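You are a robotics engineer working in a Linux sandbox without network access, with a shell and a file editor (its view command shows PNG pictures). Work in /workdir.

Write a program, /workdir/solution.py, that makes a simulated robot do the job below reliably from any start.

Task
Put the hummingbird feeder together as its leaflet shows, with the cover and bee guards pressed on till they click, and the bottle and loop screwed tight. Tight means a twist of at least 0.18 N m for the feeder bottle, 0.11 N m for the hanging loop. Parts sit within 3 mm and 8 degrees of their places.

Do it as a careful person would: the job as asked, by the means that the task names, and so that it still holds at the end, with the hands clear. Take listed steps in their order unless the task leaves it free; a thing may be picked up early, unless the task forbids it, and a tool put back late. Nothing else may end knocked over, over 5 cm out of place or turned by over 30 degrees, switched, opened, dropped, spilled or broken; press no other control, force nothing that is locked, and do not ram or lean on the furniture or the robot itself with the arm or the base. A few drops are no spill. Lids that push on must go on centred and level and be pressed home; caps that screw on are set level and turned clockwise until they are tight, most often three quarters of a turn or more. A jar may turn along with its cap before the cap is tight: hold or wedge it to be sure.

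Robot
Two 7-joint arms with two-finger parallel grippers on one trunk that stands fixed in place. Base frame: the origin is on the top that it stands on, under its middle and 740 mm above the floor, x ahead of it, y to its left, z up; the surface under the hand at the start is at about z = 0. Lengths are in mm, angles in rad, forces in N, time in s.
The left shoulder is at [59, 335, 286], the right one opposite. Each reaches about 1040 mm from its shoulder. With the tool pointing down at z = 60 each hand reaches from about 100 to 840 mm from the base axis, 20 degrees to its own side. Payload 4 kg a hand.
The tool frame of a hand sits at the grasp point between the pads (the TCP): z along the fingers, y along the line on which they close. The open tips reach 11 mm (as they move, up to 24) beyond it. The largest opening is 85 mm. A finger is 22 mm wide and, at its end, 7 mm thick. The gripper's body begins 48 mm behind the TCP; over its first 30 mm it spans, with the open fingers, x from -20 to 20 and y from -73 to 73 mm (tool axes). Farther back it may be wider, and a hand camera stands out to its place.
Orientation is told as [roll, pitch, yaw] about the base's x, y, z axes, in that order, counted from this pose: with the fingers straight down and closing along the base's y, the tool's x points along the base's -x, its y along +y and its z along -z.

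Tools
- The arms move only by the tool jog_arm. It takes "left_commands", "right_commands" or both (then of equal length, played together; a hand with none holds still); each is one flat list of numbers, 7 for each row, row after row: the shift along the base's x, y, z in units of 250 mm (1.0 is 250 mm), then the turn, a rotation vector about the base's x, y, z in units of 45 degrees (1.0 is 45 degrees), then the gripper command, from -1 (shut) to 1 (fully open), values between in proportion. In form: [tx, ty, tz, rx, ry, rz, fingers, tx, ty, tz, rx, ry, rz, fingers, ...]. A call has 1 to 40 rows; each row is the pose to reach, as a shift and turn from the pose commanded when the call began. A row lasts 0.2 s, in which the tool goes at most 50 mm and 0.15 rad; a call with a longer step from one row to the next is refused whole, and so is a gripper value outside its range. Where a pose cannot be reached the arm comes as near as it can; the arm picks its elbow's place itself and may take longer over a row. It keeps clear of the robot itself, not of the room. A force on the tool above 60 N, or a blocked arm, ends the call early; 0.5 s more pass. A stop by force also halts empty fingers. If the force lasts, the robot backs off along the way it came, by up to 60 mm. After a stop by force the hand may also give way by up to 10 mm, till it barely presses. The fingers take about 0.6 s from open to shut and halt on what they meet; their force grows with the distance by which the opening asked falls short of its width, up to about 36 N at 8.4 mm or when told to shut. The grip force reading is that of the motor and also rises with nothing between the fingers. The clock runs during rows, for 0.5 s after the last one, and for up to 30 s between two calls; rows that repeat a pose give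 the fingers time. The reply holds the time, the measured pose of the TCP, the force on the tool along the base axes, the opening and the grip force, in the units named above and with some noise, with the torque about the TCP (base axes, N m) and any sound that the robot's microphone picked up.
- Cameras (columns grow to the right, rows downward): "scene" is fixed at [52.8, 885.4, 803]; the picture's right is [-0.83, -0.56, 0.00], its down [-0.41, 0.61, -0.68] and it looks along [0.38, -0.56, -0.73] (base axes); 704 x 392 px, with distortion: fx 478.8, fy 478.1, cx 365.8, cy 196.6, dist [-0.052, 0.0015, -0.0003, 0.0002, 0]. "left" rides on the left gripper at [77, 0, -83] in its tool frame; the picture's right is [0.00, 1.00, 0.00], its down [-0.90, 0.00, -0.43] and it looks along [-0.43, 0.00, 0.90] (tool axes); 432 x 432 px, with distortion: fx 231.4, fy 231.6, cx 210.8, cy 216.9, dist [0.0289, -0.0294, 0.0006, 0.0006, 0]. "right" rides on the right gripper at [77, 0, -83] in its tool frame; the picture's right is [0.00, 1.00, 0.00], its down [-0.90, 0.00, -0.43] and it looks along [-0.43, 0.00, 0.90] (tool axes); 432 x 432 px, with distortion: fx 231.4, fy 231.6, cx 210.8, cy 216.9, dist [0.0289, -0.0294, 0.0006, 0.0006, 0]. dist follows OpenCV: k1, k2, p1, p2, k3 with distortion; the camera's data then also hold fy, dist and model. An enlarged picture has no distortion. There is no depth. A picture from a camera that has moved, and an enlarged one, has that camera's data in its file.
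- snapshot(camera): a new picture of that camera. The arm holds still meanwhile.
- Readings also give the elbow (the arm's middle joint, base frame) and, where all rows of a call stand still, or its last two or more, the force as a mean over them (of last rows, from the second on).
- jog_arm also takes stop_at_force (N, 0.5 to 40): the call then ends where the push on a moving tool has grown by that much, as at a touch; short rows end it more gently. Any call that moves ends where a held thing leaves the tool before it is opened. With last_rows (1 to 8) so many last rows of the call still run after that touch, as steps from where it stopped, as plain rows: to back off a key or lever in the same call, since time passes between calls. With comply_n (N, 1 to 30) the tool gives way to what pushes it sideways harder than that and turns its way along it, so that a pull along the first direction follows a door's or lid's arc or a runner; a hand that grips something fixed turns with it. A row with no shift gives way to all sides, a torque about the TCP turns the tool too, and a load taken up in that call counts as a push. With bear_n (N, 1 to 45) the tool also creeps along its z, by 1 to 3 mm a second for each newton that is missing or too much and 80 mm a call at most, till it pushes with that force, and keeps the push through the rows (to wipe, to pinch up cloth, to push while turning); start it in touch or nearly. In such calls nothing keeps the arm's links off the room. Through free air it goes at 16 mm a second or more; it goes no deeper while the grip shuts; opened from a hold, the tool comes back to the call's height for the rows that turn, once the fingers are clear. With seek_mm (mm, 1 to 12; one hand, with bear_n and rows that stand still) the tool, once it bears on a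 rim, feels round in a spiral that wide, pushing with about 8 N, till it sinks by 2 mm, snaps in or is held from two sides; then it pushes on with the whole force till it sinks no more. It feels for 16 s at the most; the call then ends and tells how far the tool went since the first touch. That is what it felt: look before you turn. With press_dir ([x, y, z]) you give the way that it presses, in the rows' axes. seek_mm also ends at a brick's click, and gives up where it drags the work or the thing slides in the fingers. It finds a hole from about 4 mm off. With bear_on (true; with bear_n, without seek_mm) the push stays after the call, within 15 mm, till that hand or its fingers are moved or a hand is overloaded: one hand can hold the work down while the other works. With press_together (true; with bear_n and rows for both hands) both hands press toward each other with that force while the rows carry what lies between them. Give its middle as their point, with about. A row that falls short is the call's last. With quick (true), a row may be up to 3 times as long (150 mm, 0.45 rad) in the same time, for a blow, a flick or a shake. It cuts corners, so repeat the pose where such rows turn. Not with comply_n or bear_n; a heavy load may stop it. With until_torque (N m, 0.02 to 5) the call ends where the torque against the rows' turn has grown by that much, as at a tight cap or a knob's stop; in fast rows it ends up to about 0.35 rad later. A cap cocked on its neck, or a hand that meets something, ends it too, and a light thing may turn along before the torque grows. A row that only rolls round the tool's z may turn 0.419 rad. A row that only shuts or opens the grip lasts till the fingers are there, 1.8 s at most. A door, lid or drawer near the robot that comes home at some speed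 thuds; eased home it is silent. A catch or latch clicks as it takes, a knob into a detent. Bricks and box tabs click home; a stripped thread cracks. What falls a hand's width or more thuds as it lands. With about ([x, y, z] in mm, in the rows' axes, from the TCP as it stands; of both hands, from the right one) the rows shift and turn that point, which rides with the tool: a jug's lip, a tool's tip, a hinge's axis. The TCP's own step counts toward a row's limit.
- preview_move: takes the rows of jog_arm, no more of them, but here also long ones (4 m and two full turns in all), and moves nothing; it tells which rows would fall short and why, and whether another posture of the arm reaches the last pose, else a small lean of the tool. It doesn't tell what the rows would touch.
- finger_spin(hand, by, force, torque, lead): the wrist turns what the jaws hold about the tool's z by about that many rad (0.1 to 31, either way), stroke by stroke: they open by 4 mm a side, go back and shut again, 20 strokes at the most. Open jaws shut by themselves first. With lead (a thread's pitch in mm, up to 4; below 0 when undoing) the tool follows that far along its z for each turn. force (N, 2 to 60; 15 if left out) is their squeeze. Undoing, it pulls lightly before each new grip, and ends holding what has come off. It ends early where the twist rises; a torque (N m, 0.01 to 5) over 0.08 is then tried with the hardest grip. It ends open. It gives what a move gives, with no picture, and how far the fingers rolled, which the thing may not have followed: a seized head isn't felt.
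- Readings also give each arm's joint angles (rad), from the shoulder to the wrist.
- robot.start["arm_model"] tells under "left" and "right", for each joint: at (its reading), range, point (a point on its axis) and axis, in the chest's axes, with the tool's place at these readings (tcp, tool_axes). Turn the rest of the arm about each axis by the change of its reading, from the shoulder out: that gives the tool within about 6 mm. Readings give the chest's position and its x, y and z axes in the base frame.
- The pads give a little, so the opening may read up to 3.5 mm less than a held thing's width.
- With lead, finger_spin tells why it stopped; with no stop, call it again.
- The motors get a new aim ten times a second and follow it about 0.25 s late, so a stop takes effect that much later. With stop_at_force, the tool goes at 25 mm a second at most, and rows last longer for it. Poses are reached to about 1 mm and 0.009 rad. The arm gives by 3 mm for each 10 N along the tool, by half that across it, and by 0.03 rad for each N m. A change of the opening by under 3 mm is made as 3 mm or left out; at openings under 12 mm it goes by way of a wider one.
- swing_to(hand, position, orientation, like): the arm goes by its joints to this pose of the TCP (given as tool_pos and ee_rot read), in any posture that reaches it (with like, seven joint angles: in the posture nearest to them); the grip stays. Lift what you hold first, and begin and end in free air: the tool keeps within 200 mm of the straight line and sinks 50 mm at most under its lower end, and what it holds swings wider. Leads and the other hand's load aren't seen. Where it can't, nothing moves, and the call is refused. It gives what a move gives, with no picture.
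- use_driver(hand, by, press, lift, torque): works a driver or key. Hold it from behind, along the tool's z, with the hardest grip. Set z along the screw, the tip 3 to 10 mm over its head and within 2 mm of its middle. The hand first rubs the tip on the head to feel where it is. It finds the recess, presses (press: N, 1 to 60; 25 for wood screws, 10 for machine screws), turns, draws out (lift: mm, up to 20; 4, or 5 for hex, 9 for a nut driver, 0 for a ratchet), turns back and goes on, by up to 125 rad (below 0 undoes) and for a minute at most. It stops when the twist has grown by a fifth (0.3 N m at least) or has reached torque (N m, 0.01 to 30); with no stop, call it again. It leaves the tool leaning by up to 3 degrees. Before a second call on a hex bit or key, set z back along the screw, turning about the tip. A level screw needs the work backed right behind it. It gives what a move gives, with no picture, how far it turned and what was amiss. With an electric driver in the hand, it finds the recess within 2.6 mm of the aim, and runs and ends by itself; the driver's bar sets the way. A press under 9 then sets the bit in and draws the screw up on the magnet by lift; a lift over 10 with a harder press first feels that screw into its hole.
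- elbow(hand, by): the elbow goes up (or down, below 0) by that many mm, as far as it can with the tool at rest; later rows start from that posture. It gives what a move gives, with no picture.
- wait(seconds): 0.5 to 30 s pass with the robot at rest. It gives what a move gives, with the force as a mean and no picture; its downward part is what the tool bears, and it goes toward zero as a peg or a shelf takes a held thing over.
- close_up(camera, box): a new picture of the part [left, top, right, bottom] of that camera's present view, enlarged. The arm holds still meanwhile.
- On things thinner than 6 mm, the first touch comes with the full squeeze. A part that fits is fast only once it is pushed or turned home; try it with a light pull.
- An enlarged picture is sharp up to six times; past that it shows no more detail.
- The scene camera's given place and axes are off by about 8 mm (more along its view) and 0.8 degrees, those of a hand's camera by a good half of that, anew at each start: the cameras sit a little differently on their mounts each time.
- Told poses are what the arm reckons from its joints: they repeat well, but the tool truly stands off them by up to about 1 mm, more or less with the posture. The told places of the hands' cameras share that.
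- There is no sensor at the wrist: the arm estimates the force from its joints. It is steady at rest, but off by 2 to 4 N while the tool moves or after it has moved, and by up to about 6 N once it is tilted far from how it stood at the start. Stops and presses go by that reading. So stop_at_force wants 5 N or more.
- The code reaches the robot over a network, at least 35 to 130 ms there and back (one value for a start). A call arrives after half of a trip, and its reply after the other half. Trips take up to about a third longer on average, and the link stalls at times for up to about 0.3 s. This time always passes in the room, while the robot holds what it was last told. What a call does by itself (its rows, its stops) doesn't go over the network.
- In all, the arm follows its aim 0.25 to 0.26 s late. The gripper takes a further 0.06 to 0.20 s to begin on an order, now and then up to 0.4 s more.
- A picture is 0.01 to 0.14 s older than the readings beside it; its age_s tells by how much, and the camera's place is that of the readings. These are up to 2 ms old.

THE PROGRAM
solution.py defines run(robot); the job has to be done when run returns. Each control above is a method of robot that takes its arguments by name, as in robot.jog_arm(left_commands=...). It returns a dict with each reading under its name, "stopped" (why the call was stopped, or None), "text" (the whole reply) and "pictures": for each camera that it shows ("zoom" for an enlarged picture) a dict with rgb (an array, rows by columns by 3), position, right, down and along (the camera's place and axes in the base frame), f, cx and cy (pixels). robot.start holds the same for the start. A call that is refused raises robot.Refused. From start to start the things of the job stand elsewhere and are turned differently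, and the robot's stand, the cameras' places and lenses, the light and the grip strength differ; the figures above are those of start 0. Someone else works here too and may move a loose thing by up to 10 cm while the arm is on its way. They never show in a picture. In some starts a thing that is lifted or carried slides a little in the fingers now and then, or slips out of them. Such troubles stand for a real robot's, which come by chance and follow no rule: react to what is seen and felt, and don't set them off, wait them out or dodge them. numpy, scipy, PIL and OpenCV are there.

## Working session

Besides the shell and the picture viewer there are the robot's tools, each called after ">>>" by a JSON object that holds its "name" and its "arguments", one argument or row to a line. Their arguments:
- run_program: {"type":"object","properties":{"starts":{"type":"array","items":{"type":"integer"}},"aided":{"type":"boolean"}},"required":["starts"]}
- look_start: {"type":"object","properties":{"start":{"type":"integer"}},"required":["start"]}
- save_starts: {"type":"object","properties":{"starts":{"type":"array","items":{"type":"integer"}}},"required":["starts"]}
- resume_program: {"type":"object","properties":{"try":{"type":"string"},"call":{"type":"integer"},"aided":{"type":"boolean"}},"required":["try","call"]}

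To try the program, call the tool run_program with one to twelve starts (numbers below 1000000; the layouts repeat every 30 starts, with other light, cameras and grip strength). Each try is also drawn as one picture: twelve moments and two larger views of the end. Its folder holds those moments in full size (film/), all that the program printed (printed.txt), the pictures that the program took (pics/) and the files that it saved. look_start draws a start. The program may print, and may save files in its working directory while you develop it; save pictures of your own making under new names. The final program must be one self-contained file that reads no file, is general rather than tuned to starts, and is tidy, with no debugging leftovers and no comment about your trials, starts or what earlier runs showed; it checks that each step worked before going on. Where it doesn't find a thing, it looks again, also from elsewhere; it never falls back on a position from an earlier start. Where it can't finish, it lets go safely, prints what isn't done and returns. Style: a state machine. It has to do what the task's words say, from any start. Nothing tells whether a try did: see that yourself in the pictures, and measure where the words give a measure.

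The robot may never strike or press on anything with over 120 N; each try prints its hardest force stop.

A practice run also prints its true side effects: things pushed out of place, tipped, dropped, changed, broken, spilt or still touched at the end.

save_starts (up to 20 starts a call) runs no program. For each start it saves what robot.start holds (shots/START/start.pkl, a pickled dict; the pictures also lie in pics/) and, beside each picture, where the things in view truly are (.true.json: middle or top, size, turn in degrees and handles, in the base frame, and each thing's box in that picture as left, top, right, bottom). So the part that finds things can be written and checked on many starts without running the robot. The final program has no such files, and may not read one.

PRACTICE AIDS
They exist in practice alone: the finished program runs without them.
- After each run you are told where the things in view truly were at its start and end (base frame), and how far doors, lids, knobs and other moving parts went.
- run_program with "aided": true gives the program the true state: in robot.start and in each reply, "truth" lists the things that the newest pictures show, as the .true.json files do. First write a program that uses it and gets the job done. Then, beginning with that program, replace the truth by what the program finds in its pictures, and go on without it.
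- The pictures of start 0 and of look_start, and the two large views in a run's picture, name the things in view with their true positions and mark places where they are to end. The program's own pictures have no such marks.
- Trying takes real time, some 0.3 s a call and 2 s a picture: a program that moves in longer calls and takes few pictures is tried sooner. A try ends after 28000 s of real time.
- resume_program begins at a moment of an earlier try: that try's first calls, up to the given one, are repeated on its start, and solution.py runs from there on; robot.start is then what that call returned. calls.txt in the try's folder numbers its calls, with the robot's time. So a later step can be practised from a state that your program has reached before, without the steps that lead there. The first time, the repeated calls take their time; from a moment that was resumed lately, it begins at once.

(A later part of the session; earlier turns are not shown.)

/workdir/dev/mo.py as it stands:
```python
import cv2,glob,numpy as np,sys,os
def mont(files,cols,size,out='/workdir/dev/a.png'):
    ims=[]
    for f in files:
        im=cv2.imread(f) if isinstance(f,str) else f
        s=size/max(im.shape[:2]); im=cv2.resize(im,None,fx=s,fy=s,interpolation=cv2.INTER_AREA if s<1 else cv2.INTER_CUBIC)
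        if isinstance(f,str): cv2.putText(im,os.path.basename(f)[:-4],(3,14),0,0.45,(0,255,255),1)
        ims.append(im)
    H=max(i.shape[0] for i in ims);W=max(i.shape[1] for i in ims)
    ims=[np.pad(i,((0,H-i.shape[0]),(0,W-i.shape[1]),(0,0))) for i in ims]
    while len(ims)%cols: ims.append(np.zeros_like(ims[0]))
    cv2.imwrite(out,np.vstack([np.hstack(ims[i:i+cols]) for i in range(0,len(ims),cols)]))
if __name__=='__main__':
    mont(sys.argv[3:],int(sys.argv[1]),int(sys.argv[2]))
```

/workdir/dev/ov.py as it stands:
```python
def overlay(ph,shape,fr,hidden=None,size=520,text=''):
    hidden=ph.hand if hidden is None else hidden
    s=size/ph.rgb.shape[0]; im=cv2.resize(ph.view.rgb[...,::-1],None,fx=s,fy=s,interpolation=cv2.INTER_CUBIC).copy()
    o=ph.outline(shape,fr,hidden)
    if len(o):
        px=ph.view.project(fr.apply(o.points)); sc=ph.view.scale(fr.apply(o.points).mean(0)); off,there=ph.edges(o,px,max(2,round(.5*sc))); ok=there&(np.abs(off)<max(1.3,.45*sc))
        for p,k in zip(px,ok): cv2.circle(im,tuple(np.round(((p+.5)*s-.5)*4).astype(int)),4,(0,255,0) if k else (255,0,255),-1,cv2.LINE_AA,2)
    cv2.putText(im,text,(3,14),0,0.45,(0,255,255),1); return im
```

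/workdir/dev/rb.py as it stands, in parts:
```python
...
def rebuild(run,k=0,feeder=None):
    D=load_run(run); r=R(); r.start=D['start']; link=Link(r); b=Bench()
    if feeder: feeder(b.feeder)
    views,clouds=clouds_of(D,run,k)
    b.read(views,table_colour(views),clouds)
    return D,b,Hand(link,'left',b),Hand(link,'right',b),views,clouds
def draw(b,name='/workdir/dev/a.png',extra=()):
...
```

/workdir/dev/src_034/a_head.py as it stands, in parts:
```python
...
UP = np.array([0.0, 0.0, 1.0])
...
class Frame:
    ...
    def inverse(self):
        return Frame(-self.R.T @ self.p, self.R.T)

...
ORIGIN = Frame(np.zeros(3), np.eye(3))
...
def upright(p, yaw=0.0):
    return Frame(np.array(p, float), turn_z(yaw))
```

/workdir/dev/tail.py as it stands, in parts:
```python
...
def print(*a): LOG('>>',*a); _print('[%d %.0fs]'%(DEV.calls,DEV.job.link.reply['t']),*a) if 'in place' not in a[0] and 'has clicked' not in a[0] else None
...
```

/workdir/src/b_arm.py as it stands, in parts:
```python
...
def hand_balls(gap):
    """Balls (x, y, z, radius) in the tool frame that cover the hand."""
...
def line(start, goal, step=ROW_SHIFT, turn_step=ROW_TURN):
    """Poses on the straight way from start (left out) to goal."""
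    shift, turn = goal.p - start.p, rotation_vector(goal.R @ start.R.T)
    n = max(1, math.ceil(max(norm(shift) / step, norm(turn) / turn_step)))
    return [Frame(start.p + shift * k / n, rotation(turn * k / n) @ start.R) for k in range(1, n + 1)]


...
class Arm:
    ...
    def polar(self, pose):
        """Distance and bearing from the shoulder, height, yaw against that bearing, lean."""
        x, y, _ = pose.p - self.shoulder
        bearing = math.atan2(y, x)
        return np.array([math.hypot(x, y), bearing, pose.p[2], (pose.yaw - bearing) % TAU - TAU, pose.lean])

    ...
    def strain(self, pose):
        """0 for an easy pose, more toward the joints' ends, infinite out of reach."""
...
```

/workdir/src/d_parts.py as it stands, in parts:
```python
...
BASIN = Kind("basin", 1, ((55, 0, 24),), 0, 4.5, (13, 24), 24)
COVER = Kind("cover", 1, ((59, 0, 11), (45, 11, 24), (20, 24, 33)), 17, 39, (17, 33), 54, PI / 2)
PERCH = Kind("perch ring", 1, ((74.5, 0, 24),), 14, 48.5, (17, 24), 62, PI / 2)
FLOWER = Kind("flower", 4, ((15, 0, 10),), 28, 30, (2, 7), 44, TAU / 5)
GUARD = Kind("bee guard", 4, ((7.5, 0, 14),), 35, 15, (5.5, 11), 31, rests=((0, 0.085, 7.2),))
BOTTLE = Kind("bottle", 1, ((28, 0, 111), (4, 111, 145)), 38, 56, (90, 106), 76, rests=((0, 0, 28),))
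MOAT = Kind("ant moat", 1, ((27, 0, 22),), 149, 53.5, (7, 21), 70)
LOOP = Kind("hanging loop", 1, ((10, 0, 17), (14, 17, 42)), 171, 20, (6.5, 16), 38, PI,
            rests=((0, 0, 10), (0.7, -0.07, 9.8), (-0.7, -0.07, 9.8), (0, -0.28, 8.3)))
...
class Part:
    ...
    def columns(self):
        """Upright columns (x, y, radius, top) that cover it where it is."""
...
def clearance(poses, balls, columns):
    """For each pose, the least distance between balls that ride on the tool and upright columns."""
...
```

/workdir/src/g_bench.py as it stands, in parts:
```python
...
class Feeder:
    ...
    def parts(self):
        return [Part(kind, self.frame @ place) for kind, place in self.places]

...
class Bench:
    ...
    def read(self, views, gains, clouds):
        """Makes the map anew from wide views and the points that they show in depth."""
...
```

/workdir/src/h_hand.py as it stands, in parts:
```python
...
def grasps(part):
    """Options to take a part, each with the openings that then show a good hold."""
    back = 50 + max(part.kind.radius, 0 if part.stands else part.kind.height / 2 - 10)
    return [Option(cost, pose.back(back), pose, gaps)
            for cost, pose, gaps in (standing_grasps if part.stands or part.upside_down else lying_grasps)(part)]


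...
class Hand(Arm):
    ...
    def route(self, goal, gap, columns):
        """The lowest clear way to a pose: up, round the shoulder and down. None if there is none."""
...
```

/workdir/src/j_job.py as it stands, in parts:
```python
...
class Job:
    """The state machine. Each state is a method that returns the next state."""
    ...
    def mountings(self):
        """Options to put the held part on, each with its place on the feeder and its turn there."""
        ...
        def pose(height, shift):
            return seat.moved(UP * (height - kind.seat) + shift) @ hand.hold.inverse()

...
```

```bash
cd /workdir; cat src/e_overview.py src/c_view.py
```

```text
# --------------------------------------------------------------------------- finding things from above

CELL = 2.0


def stencils(kind):
    """The ways in which a kind shows from above: whether it lies, the level, the colour and weighted zones."""
    def ring(low, high, x0=0.0):
        return lambda x, y: (np.hypot(x - x0, y) >= low) & (np.hypot(x - x0, y) <= high)

    def box(low, high, half):
        return lambda x, y: (x >= low) & (x <= high) & (np.abs(y) <= half)

    return {
        BASIN: [(False, 22, "red", [(1, ring(40, 52)), (-1, ring(63, 69))])],
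        COVER: [(False, 11, "red", [(1, ring(44, 56)), (-1, ring(66, 72))])],
        PERCH: [(False, 4, "green", [(1.5, ring(70, 74)), (-0.75, ring(58, 64)), (-0.75, ring(80, 86))])],
        FLOWER: [(False, 8, "white", [(1, ring(6.5, 12)), (-0.2, ring(0, 2.5)), (-1, ring(19, 25))])],
        GUARD: [(False, 8, "yellow", [(1, ring(0, 5.5)), (-2, ring(14, 20))])],
        MOAT: [(False, 16, "blue", [(1, ring(0, 23)), (-1, ring(36, 42))])],
        BOTTLE: [(True, 28, "red", [(0.5, box(-69, -56, 21)), (0.5, box(41, 44, 17)), (-1, box(-36, 22, 22)),
                                    (-0.2, box(56, 66, 20))]),
                 (False, 110, "red", [(1.2, ring(10, 20)), (-1.5, ring(28, 34))])],
        LOOP: [(True, 10, "black", [(0.6, box(-20, -6, 8)), (0.6, ring(9, 13, 7.5)), (-1, ring(27, 32))]),
               (False, 12, "black", [(0.7, ring(0, 8)), (-1.5, ring(20, 26))])],
    }[kind]


def depth_in(mask):
    """How far each cell lies inside a mask."""
    return ndimage.distance_transform_edt(mask) * CELL


class Overview:
    """Wide pictures laid onto the table top, where stencils find the parts."""

    def __init__(self, views, gains, low, high, room):
        self.low, self.size = np.array(low, float), np.ceil(np.subtract(high, low) / CELL).astype(int)
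        self.views = []
        for view in views:
            maps = colour_maps(view, gains, view.f / view.camera.p[2])
            maps["value"] = view.rgb.max(2).astype(np.float32)
            hidden = view.behind_hand(3)
            for x, y, radius, top in room:
                ends = np.array([[x, y, 0], [x, y, top]])
                if (ends[1] - view.camera.p) @ view.camera.R[:, 2] > 20:
                    a, b = np.clip(view.project(ends), -3000, 3000).astype(int)
                    cv2.line(hidden.view(np.uint8), a, b, 1, max(1, round(2 * radius * view.f / norm(ends[1] - view.camera.p))))
            self.views.append((view, maps, (~hidden).astype(np.float32)))

    def layer(self, colour, z):
        """The mean of a colour map over the views, and which cells any of them shows."""
        total = weight = 0
        to_mm = np.array([[CELL, 0, self.low[0]], [0, CELL, self.low[1]], [0, 0, 1]])
        x, y = np.meshgrid(*(self.low[k] + CELL * np.arange(self.size[k], dtype=np.float32) for k in (0, 1)))
        for view, maps, shown in self.views:
            value, seen = (cv2.warpPerspective(image, view.level_map(z) @ to_mm, self.size,
                                               flags=cv2.INTER_LINEAR | cv2.WARP_INVERSE_MAP)
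                           for image in (maps[colour], shown))
            slant = np.hypot(x - view.camera.p[0], y - view.camera.p[1]) / (view.camera.p[2] - z)
            seen = seen * (slant < 1.25) / (0.3 + slant ** 2) ** 2
            total, weight = total + value * seen, weight + seen
        return (total / (weight + 1e-6)).astype(np.float32), (weight > 0.05).astype(np.float32)

    def mean_round(self, layer, point, low, high):
        values, seen = layer
        spots = np.vstack([circle(r, 0, 16)[:, :2] for r in np.linspace(low, high, 3)]) + point[:2]
        cells = (spots - self.low) / CELL
        shown = np.nan_to_num(sample(seen, cells))
        return np.nansum(sample(values, cells) * shown) / (shown.sum() + 1e-6)

    def table_margins(self, parts):
        """For each cell, how far the bare table reaches round it once the parts are away."""
        (grey, seen), (value, _) = self.layer("grey", 0), self.layer("value", 0)
        bare = (grey > 0.6) & (seen > 0)
        bare = (bare & (np.abs(np.log((value + 1) / np.median(value[bare]))) < 0.55)).astype(np.uint8)
        closed = (depth_in(depth_in(np.pad(1 - bare, 70, constant_values=1)) < 130) > 128)[70:-70, 70:-70]
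        for x, y, radius, top in np.vstack([part.columns() for part in parts]):
            cell = np.round((np.array([x, y]) - self.low) / CELL).astype(int)
            cv2.circle(bare, cell, round((radius + 8 + 0.5 * top) / CELL), 1, -1)
        return depth_in(cv2.morphologyEx(bare * closed, cv2.MORPH_CLOSE, np.ones((3, 3), np.uint8)))

    def match(self, layer, zones, bearing):
        """For each cell, how well the zones of a stencil, turned to the bearing, match a layer there."""
        (values, seen), score = layer, 0
        x, y = np.meshgrid(*[np.arange(-44, 45) * CELL] * 2)
        c, s = math.cos(bearing), math.sin(bearing)
        for weight, zone in zones:
            kernel = zone(c * x + s * y, c * y - s * x).astype(np.float32)
            edge = min(np.nonzero(kernel + kernel.T + kernel[::-1] + kernel.T[::-1])[0])
            kernel = kernel[edge:89 - edge, edge:89 - edge] / kernel.sum()
            total, share = (cv2.filter2D(image, -1, kernel, borderType=cv2.BORDER_CONSTANT)
                            for image in (values * seen, seen))
            score = score + weight * total / np.maximum(share, 0.6)
        return score

    def find(self, kind, raised=0.0, least=0.45):
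        """Likely parts of a kind, the best first."""
        found, grey, value = [], self.layer("grey", 0), self.layer("value", raised + 24)
        for lies, z, colour, zones in stencils(kind):
            layer, bearings = self.layer(colour, raised + z), np.arange(30 if lies else 1) * TAU / 30
            scores = np.array([self.match(layer, zones, bearing) for bearing in bearings])
            best = scores.max(0)
            for _ in range(12):
                row, col = np.unravel_index(best.argmax(), best.shape)
                middle, score = self.low + CELL * np.array([col, row]), float(best[row, col])
                cv2.circle(best, (int(col), int(row)), round((kind.radius + 8) / CELL), 0, -1)
                reach = max(kind.radius, kind.height / 2)
                score *= ramp(self.mean_round(grey, middle, reach + 10, reach + 22), 0.2, 0.6)
                if kind in (BASIN, COVER):
                    dark = self.mean_round(value, middle, 0, 9) / (self.mean_round(value, middle, 22, 40) + 1)
                    score *= ramp(dark, 0.9, 0.7) if kind is COVER else ramp(dark, 0.7, 0.9)
                frame = lying(kind, middle, bearings[scores[:, row, col].argmax()]) if lies else upright([*middle, 0])
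                found.append((score, Part(kind, frame)))
        return [part for score, part in sorted(found, key=lambda hit: -hit[0]) if score > least]


def stereo_points(view, others):
    """Points on edges that the view and its neighbours agree about, by a sweep of levels."""
    def grey(v):
        return cv2.GaussianBlur(v.rgb.astype(np.float32) @ np.float32([0.2, 0.4, 0.4]), (0, 0), 0.7)

    def mean(image):
        return cv2.blur(image, (7, 7))

    own, size = grey(view), view.rgb.shape[1::-1]
    own_mean = mean(own)
    spread = np.sqrt(np.maximum(mean(own * own) - own_mean ** 2, 0))
    hand = view.behind_hand(6)
    images = [grey(other) for other in others]
    for image in images:
        image[hand] = 0
    levels = view.camera.p[2] - 1 / np.linspace(1 / 1300, 1 / 140, 170)
    match = np.empty((len(levels), *own.shape), np.float32)
    for k, z in enumerate(levels):
        both = []
        for other, image in zip(others, images):
            seen = cv2.warpPerspective(image, other.level_map(z) @ np.linalg.inv(view.level_map(z)), size,
                                       flags=cv2.INTER_LINEAR | cv2.WARP_INVERSE_MAP)
            seen_mean = mean(seen)
            both.append(2 * (mean(own * seen) - own_mean * seen_mean)
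                        / (spread ** 2 + mean(seen * seen) - seen_mean ** 2 + 2))
        match[k] = np.min(both, 0)
    edge = np.abs(own - own_mean) > 2.5
    rows, cols = np.nonzero((match.max(0) > 0.72) & (spread > 4) & edge & ~hand)
    curves = match[:, rows, cols]
    peak = curves.argmax(0)
    rival = np.where(np.abs(np.arange(len(levels))[:, None] - peak) > 4, curves, 0).max(0)
    sure = rival < curves.max(0) - 0.15
    return view.on_level(np.c_[cols, rows][sure], levels[peak[sure]])


def room_columns(clouds, parts, least=1):
    """Upright columns (x, y, radius, top) for what is no part, and somewhere at least that many cells thick."""
    cell, low, shape = 8.0, np.array([-150.0, -650.0, 0.0]), (130, 190, 44)
    own = np.vstack([np.empty((0, 4))] + [part.columns() for part in parts])
    votes, hits = np.zeros(shape, np.int8), np.zeros(shape, bool)
    for points in clouds:
        apart = np.hypot(points[:, :1] - own[:, 0], points[:, 1:2] - own[:, 1]) - own[:, 2]
        points = points[~((apart < 13) & (points[:, 2:] < own[:, 3] + 25)).any(1) & (points[:, 2] > 7)]
        index = np.floor((points - low) / cell).astype(int)
        counts = np.zeros(shape, np.float32)
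        np.add.at(counts, tuple(index[np.all((index >= 0) & (index < shape), 1)].T), 1)
        hits |= counts > 0
        votes += ndimage.uniform_filter(counts, 3) * 27 > 2.5
    tops = (hits & (votes >= 2)) * (np.arange(shape[2]) + 1) * cell
    tops = ndimage.grey_closing(tops.max(2), size=(5, 5))
    thick = ndimage.grey_opening(tops, least) > 0
    i, j = np.nonzero(ndimage.binary_propagation(thick, mask=thick | (tops > 2 * cell)))
    return np.c_[low[0] + (i + 0.5) * cell, low[1] + (j + 0.5) * cell, np.full(len(i), cell / 2), tops[i, j]]


# --------------------------------------------------------------------------- pictures

class View:
    """A picture without distortion and the place of its camera."""

    def __init__(self, picture, mount_error, gap=FULL_OPENING):
        self.gap = gap
        self.rgb = np.ascontiguousarray(picture["rgb"])
        self.f, self.centre = picture["f"], np.array([picture["cx"], picture["cy"]]) - 0.5
        if "dist" in picture:
            lens = [[self.f, 0, self.centre[0]], [0, picture["fy"], self.centre[1]], [0, 0, 1]]
            ideal = [[self.f, 0, self.centre[0]], [0, self.f, self.centre[1]], [0, 0, 1]]
            maps = cv2.initUndistortRectifyMap(np.array(lens), np.array(picture["dist"], float), None,
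                                               np.array(ideal), self.rgb.shape[1::-1], cv2.CV_32FC1)
            self.rgb = cv2.remap(self.rgb, *maps, cv2.INTER_CUBIC, borderMode=cv2.BORDER_REPLICATE)
        self.told = told_camera(picture)
        self.tool = self.told @ CAMERA_MOUNT.inverse()
        self.camera = self.told @ mount_error

    def project(self, points):
        local = (np.asarray(points, float) - self.camera.p) @ self.camera.R
        return self.centre + self.f * local[..., :2] / np.maximum(local[..., 2:], 1e-3)

    def on_level(self, pixels, z):
        """The points at height z that these pixels show."""
        flat = (np.asarray(pixels, float) - self.centre) / self.f
        rays = np.concatenate([flat, np.ones_like(flat[..., :1])], -1) @ self.camera.R.T
        return self.camera.p + rays * (np.asarray(z)[..., None] - self.camera.p[2]) / rays[..., 2:]

    def scale(self, point):
        """Pixels per mm at a point."""
        return self.f / ((point - self.camera.p) @ self.camera.R[:, 2])

    def behind(self, centres, radii):
        """A mask of the pixels that balls in the base frame hide."""
        rows, cols = np.mgrid[1:self.rgb.shape[0]:3, 1:self.rgb.shape[1]:3]
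        rays = np.dstack([cols - self.centre[0], rows - self.centre[1], np.full(rows.shape, self.f)])
        rays /= np.linalg.norm(rays, axis=2, keepdims=True)
        local = (centres - self.camera.p) @ self.camera.R
        limit = (local ** 2).sum(1) - radii ** 2
        hidden = (rays @ local[limit > 0].T > np.sqrt(limit[limit > 0])).any(2)
        return cv2.resize(hidden.astype(np.uint8), self.rgb.shape[1::-1], interpolation=cv2.INTER_NEAREST) > 0

    def behind_hand(self, margin):
        balls = hand_balls(self.gap)
        balls = balls[(balls[:, 0] < 50) & (balls[:, 2] > -120)]
        return self.behind(self.tool.apply(balls[:, :3]), balls[:, 3] + margin)

    def level_map(self, z):
        """The homography from x and y on a level to pixels."""
        lens = np.array([[self.f, 0, self.centre[0]], [0, self.f, self.centre[1]], [0, 0, 1]])
        return lens @ self.camera.R.T @ np.c_[[1, 0, 0], [0, 1, 0], z * UP - self.camera.p]


def ramp(value, low, high):
    return np.clip((value - low) / (high - low), 0, 1)


def sample(image, pixels):
    """Values of an image between its pixels; NaN outside."""
    pixels = np.asarray(pixels, np.float32)
    grid = pixels.reshape(-1, pixels.shape[-2], 2)
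    values = cv2.remap(image, grid, None, cv2.INTER_LINEAR, borderMode=cv2.BORDER_CONSTANT,
                       borderValue=(math.nan,) * 4)
    return values.reshape(pixels.shape[:-1] + image.shape[2:])


def table_colour(views):
    """The colour cast of the grey table, as gains that make it neutral."""
    pixels = np.vstack([view.rgb[:240:4, ::4].reshape(-1, 3) for view in views]).astype(float) + 1
    tint = pixels / pixels.mean(1, keepdims=True)
    grey = tint[(np.ptp(tint, axis=1) < 0.36) & (pixels.mean(1) > 50) & (pixels.max(1) < 245)]
    centre = np.median(grey, 0)
    for spread in (0.10, 0.07, 0.05):
        centre = np.median(grey[np.abs(grey - centre).max(1) < spread], 0)
    return (1 / centre).astype(np.float32)


def tint_maps(rgb, palest=1.0):
    """For each colour of the kit, how much each pixel is of it (0 to 1)."""
    hue, saturation, _ = cv2.split(cv2.cvtColor(rgb, cv2.COLOR_RGB2HSV))

    def tint(middle, width, least):
        least = min(least, palest)
        return ramp(np.abs(wrap(hue - middle, 360)), width + 8, width) * ramp(saturation, least, least + 0.15)

    return {"red": tint(0, 12, 0.2), "yellow": tint(47, 8, 0.4), "green": tint(130, 25, 0.16),
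            "blue": tint(218, 16, 0.35), "grey": ramp(saturation, 0.34, 0.22)}


def colour_maps(view, gains, per_mm):
    """The tints, and what is white or black against its surroundings."""
    rgb = cv2.GaussianBlur(view.rgb.astype(np.float32) * gains, (0, 0), 0.6) + 4
    small = cv2.resize(np.clip(rgb.mean(2), 0, 255).astype(np.uint8), None, fx=0.25 / per_mm, fy=0.25 / per_mm,
                       interpolation=cv2.INTER_AREA)
    around = cv2.resize(cv2.medianBlur(small, 17), rgb.shape[1::-1]).astype(np.float32) + 1
    maps = tint_maps(rgb)
    return {**maps, "white": maps["grey"] * ramp(rgb.mean(2) / around, 1.06, 1.3),
            "black": ramp(rgb.max(2) / around, 0.72, 0.5)}
```

```bash
cd /workdir; cat runs/038_start8/printed.txt | head -40; grep -n "site\|mount: " runs/038_start8/log.txt | head; grep -n -B8 "mount: " runs/038_start8/log.txt | head -24 | cut -c1-220
```

```text
[128 205s] mount: the left hand finds no clear pose within reach
[264 415s] mount: the left hand finds no clear pose within reach
[424 633s] mount: the left hand finds no clear pose within reach
[439 651s] mount: the left hand finds no clear pose within reach
[492 736s] mount: the left hand finds no clear pose within reach
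[507 754s] mount: the left hand finds no clear pose within reach
[641 997s] the bottle is tight at 0.38 N m
[697 1108s] mount: the hanging loop has slipped out of the fingers
[740 1172s] fetch: the left hand finds no clear pose within reach
[743 1179s] fetch: the left hand finds no clear pose within reach
[784 1253s] fetch: the hanging loop is not where it was
[824 1321s] fetch: the left hand finds no clear pose within reach
[827 1328s] fetch: the left hand finds no clear pose within reach
[868 1402s] fetch: the left hand finds no clear pose within reach
[871 1409s] fetch: the left hand finds no clear pose within reach
[909 1456s] fetch: the left hand finds no clear pose within reach
[909 1456s] fetch: the left hand finds no clear pose within reach
[949 1540s] fetch: the left hand finds no clear pose within reach
[952 1547s] fetch: the left hand finds no clear pose within reach
[994 1619s] fetch: the left hand finds no clear pose within reach
[997 1626s] fetch: the left hand finds no clear pose within reach
[998 1634s] not done: hanging loop
86:   site [524.  70.   0.] ['flower']
145:>> mount: the left hand finds no clear pose within reach
355:>> mount: the left hand finds no clear pose within reach
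578:>> mount: the left hand finds no clear pose within reach
600:>> mount: the left hand finds no clear pose within reach
647:>> mount: the left hand finds no clear pose within reach
669:>> mount: the left hand finds no clear pose within reach
924:>> mount: the hanging loop has slipped out of the fingers
137-   fit #123.4 sup 0.99 len 448 reach 8 [ 58.9 450.4   0. ] moved [-3.1  0.4  0. ] yaw 1.6 doubt 0.05 0.05 0.005 0.1s
138-   located cover [ 58.9 450.4  16.5] yaw 2 up 1.0 T [60.0, 451.0, 17.0] d=[1.1 0.6 0.5] yaw -88.0 tilt 0 z [0.0, 33.0]
139-  #125 t199 l jog 2  [7.8, 500.0, 132.0] F [1.5, -0.1, -3.0] g 54.1 J [-1.9  0.5  0.4  2.2 -0.3  1.1  0. ]
140-   reached left [ 51.6 457.2  41.9] twist -2.40 lean -34 cost 1.1
141-  #126 t200 l jog 3  [34.8, 473.3, 76.2] F [0.7, -2.2, -1.1] g 54.1 J [-1.9  0.6  0.3  2.3 -0.4  0.9  0.1]
142-  #127 t204 l jog 14 st8 [51.9, 457.8, 41.8] F [2.0, -0.7, -0.5] g 54.1 J [-1.9  0.7  0.2  2.4 -0.5  0.7  0.2]
143-  #128 t205 l jog 3  [52.6, 457.5, 41.9] F [2.1, -0.9, -0.6] g 38.7 J [-1.9  0.7  0.2  2.4 -0.5  0.7  0.2]
144-== MOUNT cover real 487
145:>> mount: the left hand finds no clear pose within reach
--
347-   fit #259.26 sup 1.00 len 121 reach 8 [291.2 556.9   0. ] moved [-1.  -0.8  0. ] yaw 59.7 doubt 0.04 0.04 0.010 0.0s
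348-   located flower [291.2 556.9   5. ] yaw 60 up 1.0 T [292.0, 558.0, 5.0] d=[0.8 1.1 0. ] yaw 168.0 tilt 0 z [0.0, 10.0]
349-  #261 t409 l jog 2  [292.3, 557.5, 90.7] F [2.3, -0.6, -1.1] g 43.9 J [-0.5  0.4  0.4  2.2 -0.3  0.5  0. ]
350-   reached left [291.2 556.9  25.6] twist -2.87 lean -0 cost 0.0
351-  #262 t410 l jog 2  [291.6, 557.2, 66.9] F [1.8, 0.4, 2.6] g 43.9 J [-0.5  0.5  0.3  2.2 -0.3  0.5  0.1]
352-  #263 t413 l jog 14 st8 [292.4, 557.2, 25.2] F [1.5, 0.2, 0.8] g 43.9 J [-0.6  0.6  0.2  2.3 -0.4  0.3  0.1]
353-  #264 t415 l jog 3  [292.5, 557.4, 25.2] F [1.5, 0.0, 1.4] g 29.9 J [-0.6  0.6  0.2  2.3 -0.4  0.3  0.1]
354-== MOUNT flower real 764
355:>> mount: the left hand finds no clear pose within reach
--
570-   fit #419.41 sup 0.99 len 67 reach 8 [340.  510.3   0. ] moved [-0.5  0.1  0. ] yaw -0.0 doubt 0.05 0.05 0.000 0.0s
571-   located bee guard [340.  510.3   7. ] yaw -0 up 1.0 T [341.0, 510.0, 7.0] d=[ 1.  -0.3  0. ] yaw -95.0 tilt 0 z [0.0, 14.0]
572-  #421 t628 l jog 2  [340.5, 510.5, 86.9] F [0.7, 0.2, -1.0] g 30.7 J [-0.4  0.4  0.2  2.2 -0.2  0.5  0.5]
573-   reached left [340.  510.3  29.9] twist -3.45 lean -0 cost 0.0
```

```bash
cd /workdir; cat > dev/t18.py <<'EOF'
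exec(open('/workdir/dev/rb.py').read())
D,b,L,H,views,clouds=rebuild('038_start8',0)
draw(b,extra=[(524,70),(475,200)])
EOF
dev/mk.sh; python dev/t18.py; cat dev/load.py dev/mk.sh
```

```text
import pickle,glob,sys,time
sys.path.insert(0,'/workdir/dev')
from mo import mont
for f in sorted(glob.glob('/workdir/src/[a-y]_*.py')): exec(compile(open(f).read(),f,'exec'))
ID=Frame(np.zeros(3),np.eye(3))
NAMES={'feeder basin':BASIN,'feeder cover':COVER,'perch ring':PERCH,'feeder flower':FLOWER,'bee guard':GUARD,'feeder bottle':BOTTLE,'ant moat':MOAT,'hanging loop':LOOP}
def true_parts(T):
    parts=[]
    for t in T:
        if t['name'] in NAMES:
            c=t['centre'];k=NAMES[t['name']]; a=math.radians(t['yaw'])
            parts.append(Part(k,lying(k,c,a if k is BOTTLE else a-PI/2) if t['tilt'] else upright([c[0],c[1],0],a)))
    return parts
exec(open('/workdir/dev/ov.py').read())
#!/bin/bash
cd /workdir; cat src/[a-y]_*.py "$@" > solution.py; python3 -m py_compile solution.py
```

View /workdir/dev/a.png

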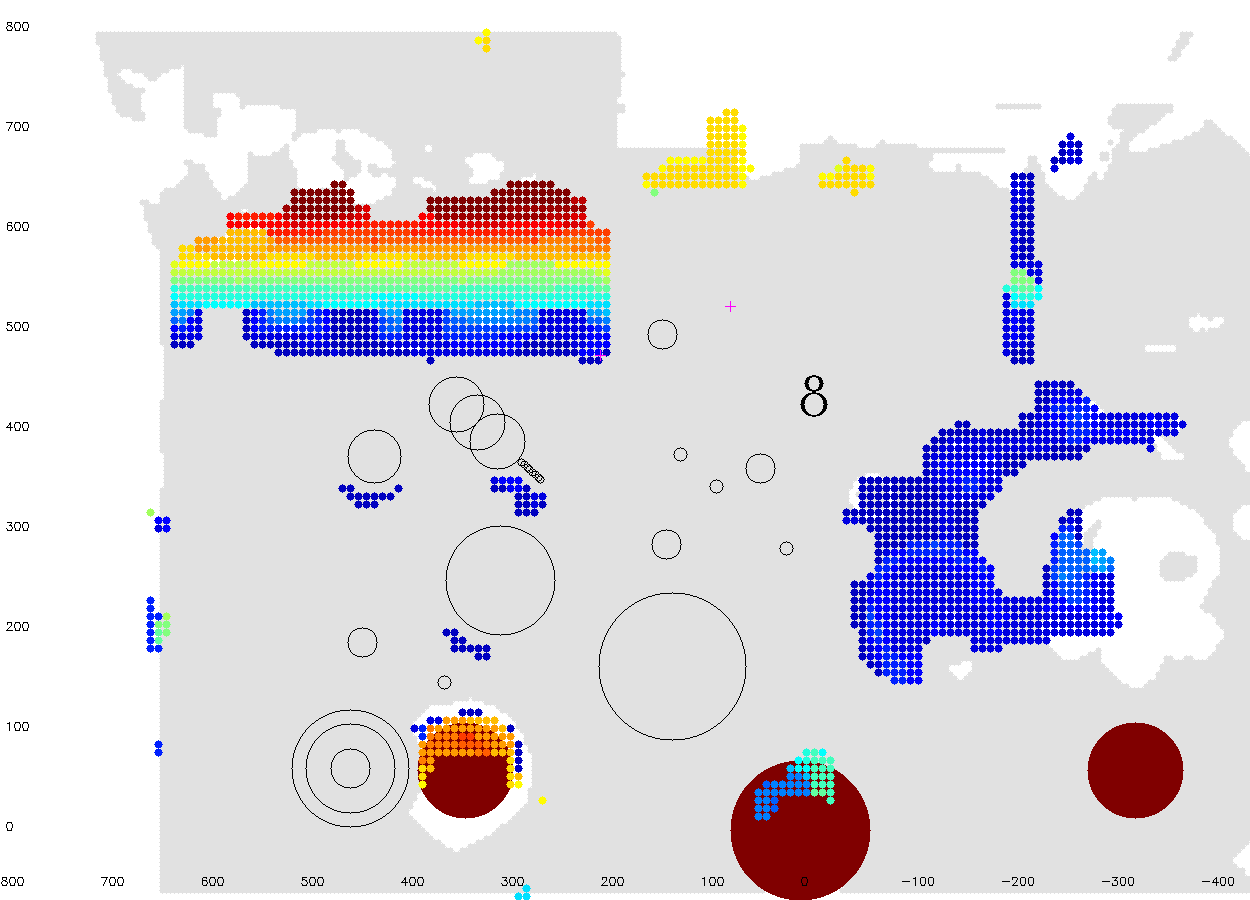

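```bash
cd /workdir; grep -n "feeder \[" runs/038_start8/log.txt | cut -c1-100 | sed -n '1,40p' | awk 'NR%3==0'; sed -n 325,345p runs/038_start8/log.txt | cut -c1-180; sed -n 355,375p runs/038_start8/log.txt | cut -c1-180
```

```text
182:   feeder [525.4  68.7   0. ] yaw -105.2 T [527.0, 69.0, 35.0] d=[1.6 0.3 1.5] yaw 165.0 tilt 0 
226:   feeder [527.3  67.5   0. ] yaw -105.2 T [528.0, 68.0, 34.0] d=[0.7 0.5 0.5] yaw 165.0 tilt 0 
276:   feeder [527.5  67.3   0. ] yaw -105.1 T [528.0, 68.0, 34.0] d=[0.5 0.7 0.5] yaw 165.0 tilt 0 
319:   feeder [527.3  67.6   0. ] yaw -104.8 T [528.0, 68.0, 34.0] d=[0.7 0.4 0.5] yaw 165.0 tilt 0 
449:   feeder [527.4  67.4   0. ] yaw -104.9 T [528.0, 68.0, 34.0] d=[0.6 0.6 0.5] yaw 165.0 tilt 0 
501:   feeder [528.8  66.    0. ] yaw -103.1 T [529.0, 66.0, 34.0] d=[0.2 0.  0.5] yaw 167.0 tilt 0 
719:   feeder [528.5  66.5   0. ] yaw -103.3 T [529.0, 66.0, 34.0] d=[ 0.5 -0.5  0.5] yaw 167.0 tilt
812:   feeder [532.1  62.4   0. ] yaw -91.5 T [533.0, 63.0, 34.0] d=[0.9 0.6 0.5] yaw 89.0 tilt 0 z 
881:   feeder [531.   62.7   0. ] yaw -91.4 T [532.0, 63.0, 34.0] d=[1.  0.3 0.5] yaw 89.0 tilt 0 z 
  #242 t387 l jog 40  [205.3, 455.1, 98.2] F [-1.2, -0.1, -0.6] g 43.9 J [-0.5  0.4  0.3  2.3 -0.2  0.8  0.2]
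  #243 t388 l jog 2  [205.2, 455.2, 88.8] F [-0.4, -0.8, 1.2] g 43.9 J [-0.5  0.4  0.3  2.3 -0.2  0.7  0.2]
   reached left [190.9 440.9  27.5] twist -3.06 lean -18 cost 2.6
   fit #244.25 sup 1.00 len 111 reach 8 [188.4 438.2   0. ] moved [0.4 0.2 0. ] yaw 48.4 doubt 0.04 0.04 0.010 0.0s
   located flower [188.4 438.2   5. ] yaw 48 up 1.0 T [188.0, 438.0, 5.0] d=[-0.4 -0.2  0. ] yaw 157.0 tilt 0 z [0.0, 10.0]
  #246 t389 l jog 2  [206.0, 456.2, 89.3] F [-0.6, -1.1, 0.4] g 43.9 J [-0.5  0.4  0.3  2.3 -0.2  0.7  0.2]
   reached left [191.3 441.1  27.5] twist -3.06 lean -18 cost 2.6
  #247 t390 l jog 2  [200.9, 450.9, 67.4] F [-0.7, -0.8, 0.2] g 43.9 J [-0.5  0.5  0.3  2.4 -0.2  0.6  0.2]
  #248 t394 l jog 15 st8 [192.0, 441.1, 27.5] F [-0.2, 0.4, 0.9] g 43.9 J [-0.6  0.6  0.2  2.4 -0.3  0.4  0.3]
  #249 t396 l jog 3  [192.1, 441.2, 27.5] F [-0.4, 0.5, 1.2] g 29.9 J [-0.6  0.6  0.2  2.4 -0.3  0.4  0.3]
  #251 t398 l jog 8  [295.2, 562.0, 76.7] F [0.5, -0.9, -1.0] g 29.9 J [-0.6  0.6  0.3  1.9 -0.3  1.   0.1]
   reached left [294.3 561.5  30.7] twist -2.94 lean -18 cost 0.5
  #252 t399 l jog 2  [294.8, 561.6, 49.4] F [-0.5, 0.2, -0.9] g 29.9 J [-0.6  0.7  0.3  1.9 -0.3  0.9  0.1]
  #253 t402 l jog 13 st6 [295.2, 561.4, 27.5] F [-0.2, -0.8, -0.2] g 29.9 J [-0.6  0.7  0.3  1.9 -0.3  0.8  0.1] STOP13
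     foot [292.1 557.8   0. ]
  #254 t403 l jog 2  [295.1, 561.4, 27.5] F [-0.5, -0.6, -0.5] g 29.9 J [-0.6  0.7  0.3  1.9 -0.3  0.8  0.1]
  #255 t405 l jog 3  [295.1, 561.4, 27.5] F [-0.2, -0.7, -0.5] g 43.9 J [-0.6  0.7  0.3  1.9 -0.3  0.8  0.1]
  #256 t406 l jog 2  [295.2, 561.8, 72.9] F [-0.4, 0.6, -1.6] g 43.9 J [-0.6  0.6  0.3  1.9 -0.3  0.9  0.1]
== CHOOSE flower real 756
== FETCH flower real 756
  #258 t408 l jog 6  [292.3, 557.4, 90.9] F [2.2, -0.7, -1.1] g 43.9 J [-0.5  0.4  0.4  2.2 -0.3  0.5  0. ]
>> mount: the left hand finds no clear pose within reach
== RECOVER flower real 764
  #266 t416 l jog 5  [293.1, 558.6, 75.2] F [1.3, 1.1, -0.3] g 29.9 J [-0.5  0.5  0.4  2.2 -0.3  0.5  0.1]
   reached left [292.2 558.6  28.4] twist -2.87 lean 0 cost 0.1
  #267 t417 l jog 2  [292.4, 558.6, 47.0] F [1.6, -0.8, 0.0] g 29.9 J [-0.6  0.5  0.3  2.3 -0.4  0.4  0.1]
  #268 t421 l jog 13 st6 [293.1, 558.6, 25.2] F [0.2, -1.2, 0.6] g 29.9 J [-0.6  0.6  0.2  2.3 -0.4  0.3  0.1] STOP13
     foot [292.2 557.9   0. ]
  #269 t422 l jog 2  [293.1, 558.6, 25.2] F [0.3, -1.1, 0.5] g 29.9 J [-0.6  0.6  0.2  2.3 -0.4  0.3  0.1]
  #270 t423 l jog 3  [293.1, 558.6, 25.2] F [0.4, -1.1, 0.2] g 43.9 J [-0.6  0.6  0.2  2.3 -0.4  0.3  0.1]
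  #271 t424 l jog 2  [292.4, 558.7, 70.7] F [0.2, -0.6, -0.4] g 43.9 J [-0.5  0.5  0.3  2.2 -0.3  0.5  0.1]
== SURVEY flower real 774
  #272 t426 l jog 9  [292.7, 558.2, 369.8] F [-0.4, 0.2, 1.4] g 85.3 J [-0.3  0.   0.5  1.6 -0.   1.5 -0.3]
  #273 t431 l jog 18  [477.1, 674.9, 369.5] F [0.8, -0.9, -0.5] g 85.3 J [-0.4  0.6  0.8  0.9 -0.5  1.8 -2.4]
  #275 t432 l jog 4  [499.9, 568.9, 369.5] F [0.6, -0.6, -0.3] g 85.3 J [-0.1  0.5  0.8  1.1 -0.4  1.7 -2.4]
  #277 t434 l jog 4  [575.6, 493.0, 370.1] F [-0.8, 1.3, -0.8] g 85.3 J [-0.   0.6  0.7  0.9 -0.4  1.7 -2.4]
  #279 t435 l jog 4  [557.7, 387.7, 370.1] F [0.4, 1.4, -0.4] g 85.3 J [ 0.2  0.5  0.7  1.1 -0.3  1.7 -2.4]
  #281 t436 l jog 4  [599.2, 288.5, 368.8] F [1.0, 2.5, -0.5] g 85.3 J [ 0.3  0.6  0.6  0.9 -0.3  1.7 -2.4]
  #283 t438 l jog 4  [541.9, 197.7, 371.1] F [1.3, 1.8, -0.4] g 85.3 J [ 0.6  0.5  0.6  1.1 -0.3  1.6 -2.5]
  #285 t439 l jog 4  [544.9, 89.8, 368.8] F [0.4, 0.5, 1.2] g 85.3 J [ 0.7  0.6  0.5  0.9 -0.3  1.7 -2.5]
  #287 t441 l jog 4  [458.9, 26.9, 370.3] F [1.9, 0.9, -0.1] g 85.3 J [ 0.9  0.5  0.5  1.1 -0.2  1.6 -2.5]
  #289 t442 l jog 4  [418.4, -73.9, 370.1] F [1.8, 0.6, -0.5] g 85.3 J [ 1.   0.6  0.4  0.9 -0.2  1.7 -2.5]
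```

```bash
cd /workdir; grep -n "last flower\|last bee" runs/038_start8/log.txt | cut -c1-100; cat > dev/t18.py <<'EOF'
exec(open('/workdir/dev/rb.py').read())
D,b,L,H,views,clouds=rebuild('038_start8',0)
b.feeder.frame=upright([527.3,67.6,0],math.radians(-104.8))
b.feeder.places=[(BASIN,ORIGIN),(COVER,upright(UP*17)),(PERCH,upright(UP*14))]
b.parts=[p for p in b.parts if p.kind in (GUARD,BOTTLE,MOAT,LOOP)]
for kind in (FLOWER,GUARD):
  part=Part(kind,upright([292,557,0])); b.parts.append(part)
  g=min(grasps(part),key=lambda o:o.cost+abs(L.polar(o.pose)[3]+2.87))
  L.aim=g.pose; L.held=part; L.hold=g.pose.inverse()@part.frame
  j=Job.__new__(Job); j.hand=L; j.feeder=b.feeder; j.part=part
  cols=b.columns(part,feeder=False); balls=hand_balls(kind.opening)
  for o in j.mountings():
    room=clearance([o.pose]+line(o.pose,o.near,20),balls,cols)
    print(o.pose.p,'twist %.2f'%L.polar(o.pose)[3],'strain %.1f %.1f'%(L.strain(o.pose),L.strain(o.near)),'room',room,'route',L.route(o.near,kind.opening,b.columns(part)) is not None)
EOF
python dev/t18.py
```

```text
258:   last flower T [518.0, 28.0, 33.0] d=[ 1.3 -0.2  0. ] yaw 79.0 tilt 0 z [28.0, 38.0]
289:   last flower T [487.0, 78.0, 33.0] d=[-0.9 -0.1  0. ] yaw 171.0 tilt 0 z [28.0, 38.0]
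320:   last flower T [567.0, 56.0, 33.0] d=[ 0.  -1.1  0. ] yaw -123.0 tilt 0 z [28.0, 38.0]
431:   last flower T [539.0, 108.0, 33.0] d=[1.  1.1 0. ] yaw 20.0 tilt 0 z [28.0, 38.0]
468:   last bee guard T [519.0, 27.0, 42.0] d=[0.4 0.4 0. ] yaw 166.0 tilt 0 z [35.0, 49.0]
502:   last bee guard T [489.0, 75.0, 42.0] d=[ 0.1 -0.3  0. ] yaw 22.0 tilt 0 z [35.0, 49.0]
545:   last bee guard T [539.0, 106.0, 42.0] d=[1.1 0.1 0. ] yaw -1.0 tilt 0 z [35.0, 49.0]
736:   last bee guard T [571.0, 56.0, 42.0] d=[1.2 0.1 0. ] yaw 42.0 tilt 0 z [35.0, 49.0]
[516.8  28.   53.6] twist -1.24 strain 0.0 0.0 room [49.6 48.1 51.1 57.9] route True
[516.8  28.   53.6] twist -4.39 strain 0.0 0.0 room [49.6 60.  56.7 52.4] route True
[566.9  57.1  53.6] twist -6.05 strain 1.7 1.8 room [12.8  5.6  2.8  9.2] route True
[566.9  57.1  53.6] twist -2.91 strain 0.0 0.0 room [-4.  -3.7  3.4 14.8] route True
[537.8 107.2  53.6] twist -4.53 strain 0.0 0.0 room [19.1 10.5  5.4  0.5] route True
[537.8 107.2  53.6] twist -1.39 strain 0.0 0.0 room [-17.5  -5.9   6.5  17.4] route True
[487.7  78.1  53.6] twist -2.87 strain 0.0 0.0 room [54.1 59.6 60.  60. ] route True
[487.7  78.1  53.6] twist -6.01 strain 1.5 1.6 room [54.6 56.5 57.9 58.9] route True
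[516.8  28.   64.9] twist -1.24 strain 0.0 0.0 room [56.6 55.8 58.  60. ] route True
[516.8  28.   64.9] twist -4.39 strain 0.0 0.0 room [56.6 60.  57.8 54.1] route True
[566.9  57.1  64.9] twist -6.05 strain 1.7 1.8 room [12.8  6.7  6.6 11.8] route True
[566.9  57.1  64.9] twist -2.91 strain 0.0 0.0 room [-4.  -1.3  7.5 17.1] route True
[537.8 107.2  64.9] twist -4.53 strain 0.0 0.0 room [19.4 12.9  7.3  2.5] route True
[537.8 107.2  64.9] twist -1.39 strain 0.0 0.0 room [-14.6  -3.3   7.7  18.7] route True
[487.7  78.1  64.9] twist -2.87 strain 0.0 0.0 room [54.1 60.  60.  60. ] route True
[487.7  78.1  64.9] twist -6.01 strain 1.5 1.6 room [60. 60. 60. 60.] route True
```

```bash
cd /workdir; cat runs/038_start13/printed.txt | cut -c1-150| head -30; awk '/== TIGHTEN hanging/{c++} c==1' runs/038_start13/log.txt | grep -v "foot\|held T" | cut -c1-250 | head -48
```

```text
[362 509s] fetch: it found no way there; nothing moved
[364 510s] fetch: it found no way there; nothing moved
[366 511s] fetch: it found no way there; nothing moved
[426 638s] the bottle is tight at 0.36 N m
[478 718s] fetch: the hanging loop is not where it was
[634 1018s] tighten: the right hand cannot get at the feeder
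[672 1075s] tighten: the right hand cannot get at the feeder
[710 1134s] tighten: the right hand cannot get at the feeder
[743 1181s] tighten: the right hand cannot get at the feeder
[772 1224s] tighten: the right hand cannot get at the feeder
[810 1281s] tighten: the right hand cannot get at the feeder
[848 1342s] tighten: the right hand cannot get at the feeder
[896 1416s] the hanging loop is tight at 0.25 N m
[907 1435s] the feeder is put together
== TIGHTEN hanging loop real 1672
  #611 t982 l jog 2  [411.1, 326.5, 199.3] F [-2.3, 0.3, 3.1] g 19.5 J [ 0.5  0.3  0.6  2.  -0.2  0.9  2.7]
  #612 t984 l jog 3  [409.3, 327.2, 197.4] F [-2.5, 0.6, -0.3] g 38.1 J [ 0.5  0.3  0.6  2.  -0.2  0.9  2.7]
  #613 t985 l jog 2  [410.6, 326.6, 207.3] F [-1.3, 1.4, -0.7] g 38.1 J [ 0.5  0.2  0.6  2.  -0.2  1.   2.7]
  #614 t988 l jog 13  [411.6, 326.2, 207.3] F [0.0, 0.9, 0.5] g 38.1 J [ 1.   0.6  1.6  2.  -0.7  1.2  0.1]
  #615 t989 l jog 2  [410.2, 326.7, 200.3] F [0.5, 0.6, 0.4] g 38.1 J [ 1.   0.6  1.5  2.  -0.7  1.2  0.1]
  #616 t991 l jog 3  [410.7, 325.8, 200.4] F [0.5, 1.4, 0.3] g 19.5 J [ 1.   0.6  1.5  2.  -0.7  1.2  0.1]
   fit #617.103 sup 0.88 len 414 reach 6 [411.  326.5   0. ] moved [-0.5 -0.2  0. ] yaw -52.0 doubt 0.06 0.05 0.002 1.1s
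   feeder [411.  326.5   0. ] yaw -52.0 T [411.0, 326.0, 34.0] d=[ 0.  -0.5  0.5] yaw -52.0 tilt 0 z [17.0, 50.0]
  #618 t993 l jog 3 be8 [412.5, 326.7, 200.5] F [-1.2, 1.9, 7.7] g 19.5 J [ 1.   0.6  1.5  2.  -0.6  1.2  0.3]
   fit #619.104 sup 0.85 len 393 reach 6 [412.7 327.    0. ] moved [-0.8 -0.3  0. ] yaw -66.2 doubt 0.05 0.06 0.002 0.4s
   feeder [412.7 327.    0. ] yaw -66.2 T [413.0, 327.0, 34.0] d=[ 0.3 -0.   0.5] yaw -66.0 tilt 0 z [17.0, 50.0]
  #620 t995 l jog 3 be8 [412.3, 326.6, 200.5] F [-1.6, 0.5, 8.8] g 19.5 J [ 1.   0.5  1.4  2.  -0.5  1.1  0.5]
   fit #621.105 sup 0.83 len 392 reach 6 [412.8 327.    0. ] moved [-0.5 -0.2  0. ] yaw -82.8 doubt 0.06 0.06 0.002 0.4s
   feeder [412.8 327.    0. ] yaw -82.8 T [413.0, 326.0, 34.0] d=[ 0.2 -1.   0.5] yaw -83.0 tilt 0 z [17.0, 50.0]
  #622 t999 l jog 7 be8 [412.0, 326.3, 200.3] F [-4.6, -1.7, 9.3] g 19.5 J [ 0.7  0.3  0.9  2.  -0.3  1.   1.5]
  #623 t1000 l jog 2  [411.8, 326.1, 200.3] F [-2.3, -2.4, 2.7] g 19.5 J [ 0.7  0.3  0.9  2.  -0.3  1.   1.5]
  #624 t1002 l jog 3  [410.8, 326.0, 199.0] F [-3.1, -0.7, 0.1] g 38.1 J [ 0.7  0.3  0.9  2.  -0.3  1.   1.5]
  #625 t1003 l jog 2  [412.7, 325.4, 207.2] F [-2.0, 0.0, -1.6] g 38.1 J [ 0.8  0.3  0.9  2.  -0.3  1.   1.5]
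  #626 t1006 l jog 13  [412.3, 325.6, 206.9] F [-0.9, 0.3, -0.5] g 38.1 J [ 1.   0.9  1.8  2.  -0.8  1.5 -0.9]
  #627 t1007 l jog 2  [412.7, 325.5, 200.1] F [-1.8, 0.3, 0.5] g 38.1 J [ 1.   0.9  1.8  2.  -0.8  1.4 -0.9]
  #628 t1009 l jog 3  [412.6, 325.5, 200.1] F [-2.4, 1.1, 0.9] g 19.5 J [ 1.   0.9  1.8  2.  -0.8  1.4 -0.9]
   fit #629.106 sup 0.88 len 413 reach 6 [412.2 326.7   0. ] moved [-0.9  0.5  0. ] yaw -66.8 doubt 0.05 0.06 0.002 0.3s
   feeder [412.2 326.7   0. ] yaw -66.8 T [412.0, 326.0, 34.0] d=[-0.2 -0.7  0.5] yaw -157.0 tilt 0 z [17.0, 50.0]
  #630 t1011 l jog 3 be8 [412.9, 326.1, 200.0] F [-0.3, 2.7, 7.7] g 19.5 J [ 1.   0.8  1.7  2.  -0.8  1.4 -0.7]
   fit #631.107 sup 0.89 len 422 reach 6 [413.2 327.5   0. ] moved [-0.2  0.6  0. ] yaw -83.9 doubt 0.05 0.06 0.002 0.4s
   feeder [413.2 327.5   0. ] yaw -83.9 T [413.0, 327.0, 34.0] d=[-0.2 -0.5  0.5] yaw -174.0 tilt 0 z [17.0, 50.0]
  #632 t1015 l jog 7 be8 [413.7, 326.7, 200.0] F [-0.9, 0.6, 8.3] g 19.5 J [ 1.   0.5  1.4  2.  -0.5  1.1  0.3]
   fit #633.108 sup 0.86 len 413 reach 6 [414.8 327.4   0. ] moved [0.4 0.2 0. ] yaw -67.6 doubt 0.06 0.06 0.002 0.5s
   feeder [414.8 327.4   0. ] yaw -67.6 T [415.0, 327.0, 34.0] d=[ 0.2 -0.4  0.5] yaw 112.0 tilt 0 z [17.0, 50.0]
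  #634 t1018 l jog 7 be8 [413.6, 326.7, 199.8] F [0.3, 0.1, 8.9] g 19.5 J [ 0.7  0.3  0.9  2.  -0.3  1.   1.3]
>> tighten: the right hand cannot get at the feeder
== RECOVER hanging loop real 1806
  #635 t1020 l jog 2  [413.1, 326.3, 199.8] F [2.4, 0.5, 1.9] g 19.5 J [ 0.7  0.3  0.9  2.  -0.3  1.   1.3]
  #636 t1021 l jog 3  [412.0, 326.1, 198.9] F [1.5, 0.7, 0.1] g 33.9 J [ 0.7  0.3  0.9  2.  -0.3  1.   1.3]
  #637 t1022 l jog 3  [412.2, 325.9, 269.1] F [-2.9, 2.4, -1.1] g 33.9 J [ 0.8  0.2  0.9  1.8 -0.2  1.2  1.2]
== CHOOSE hanging loop real 1813
```

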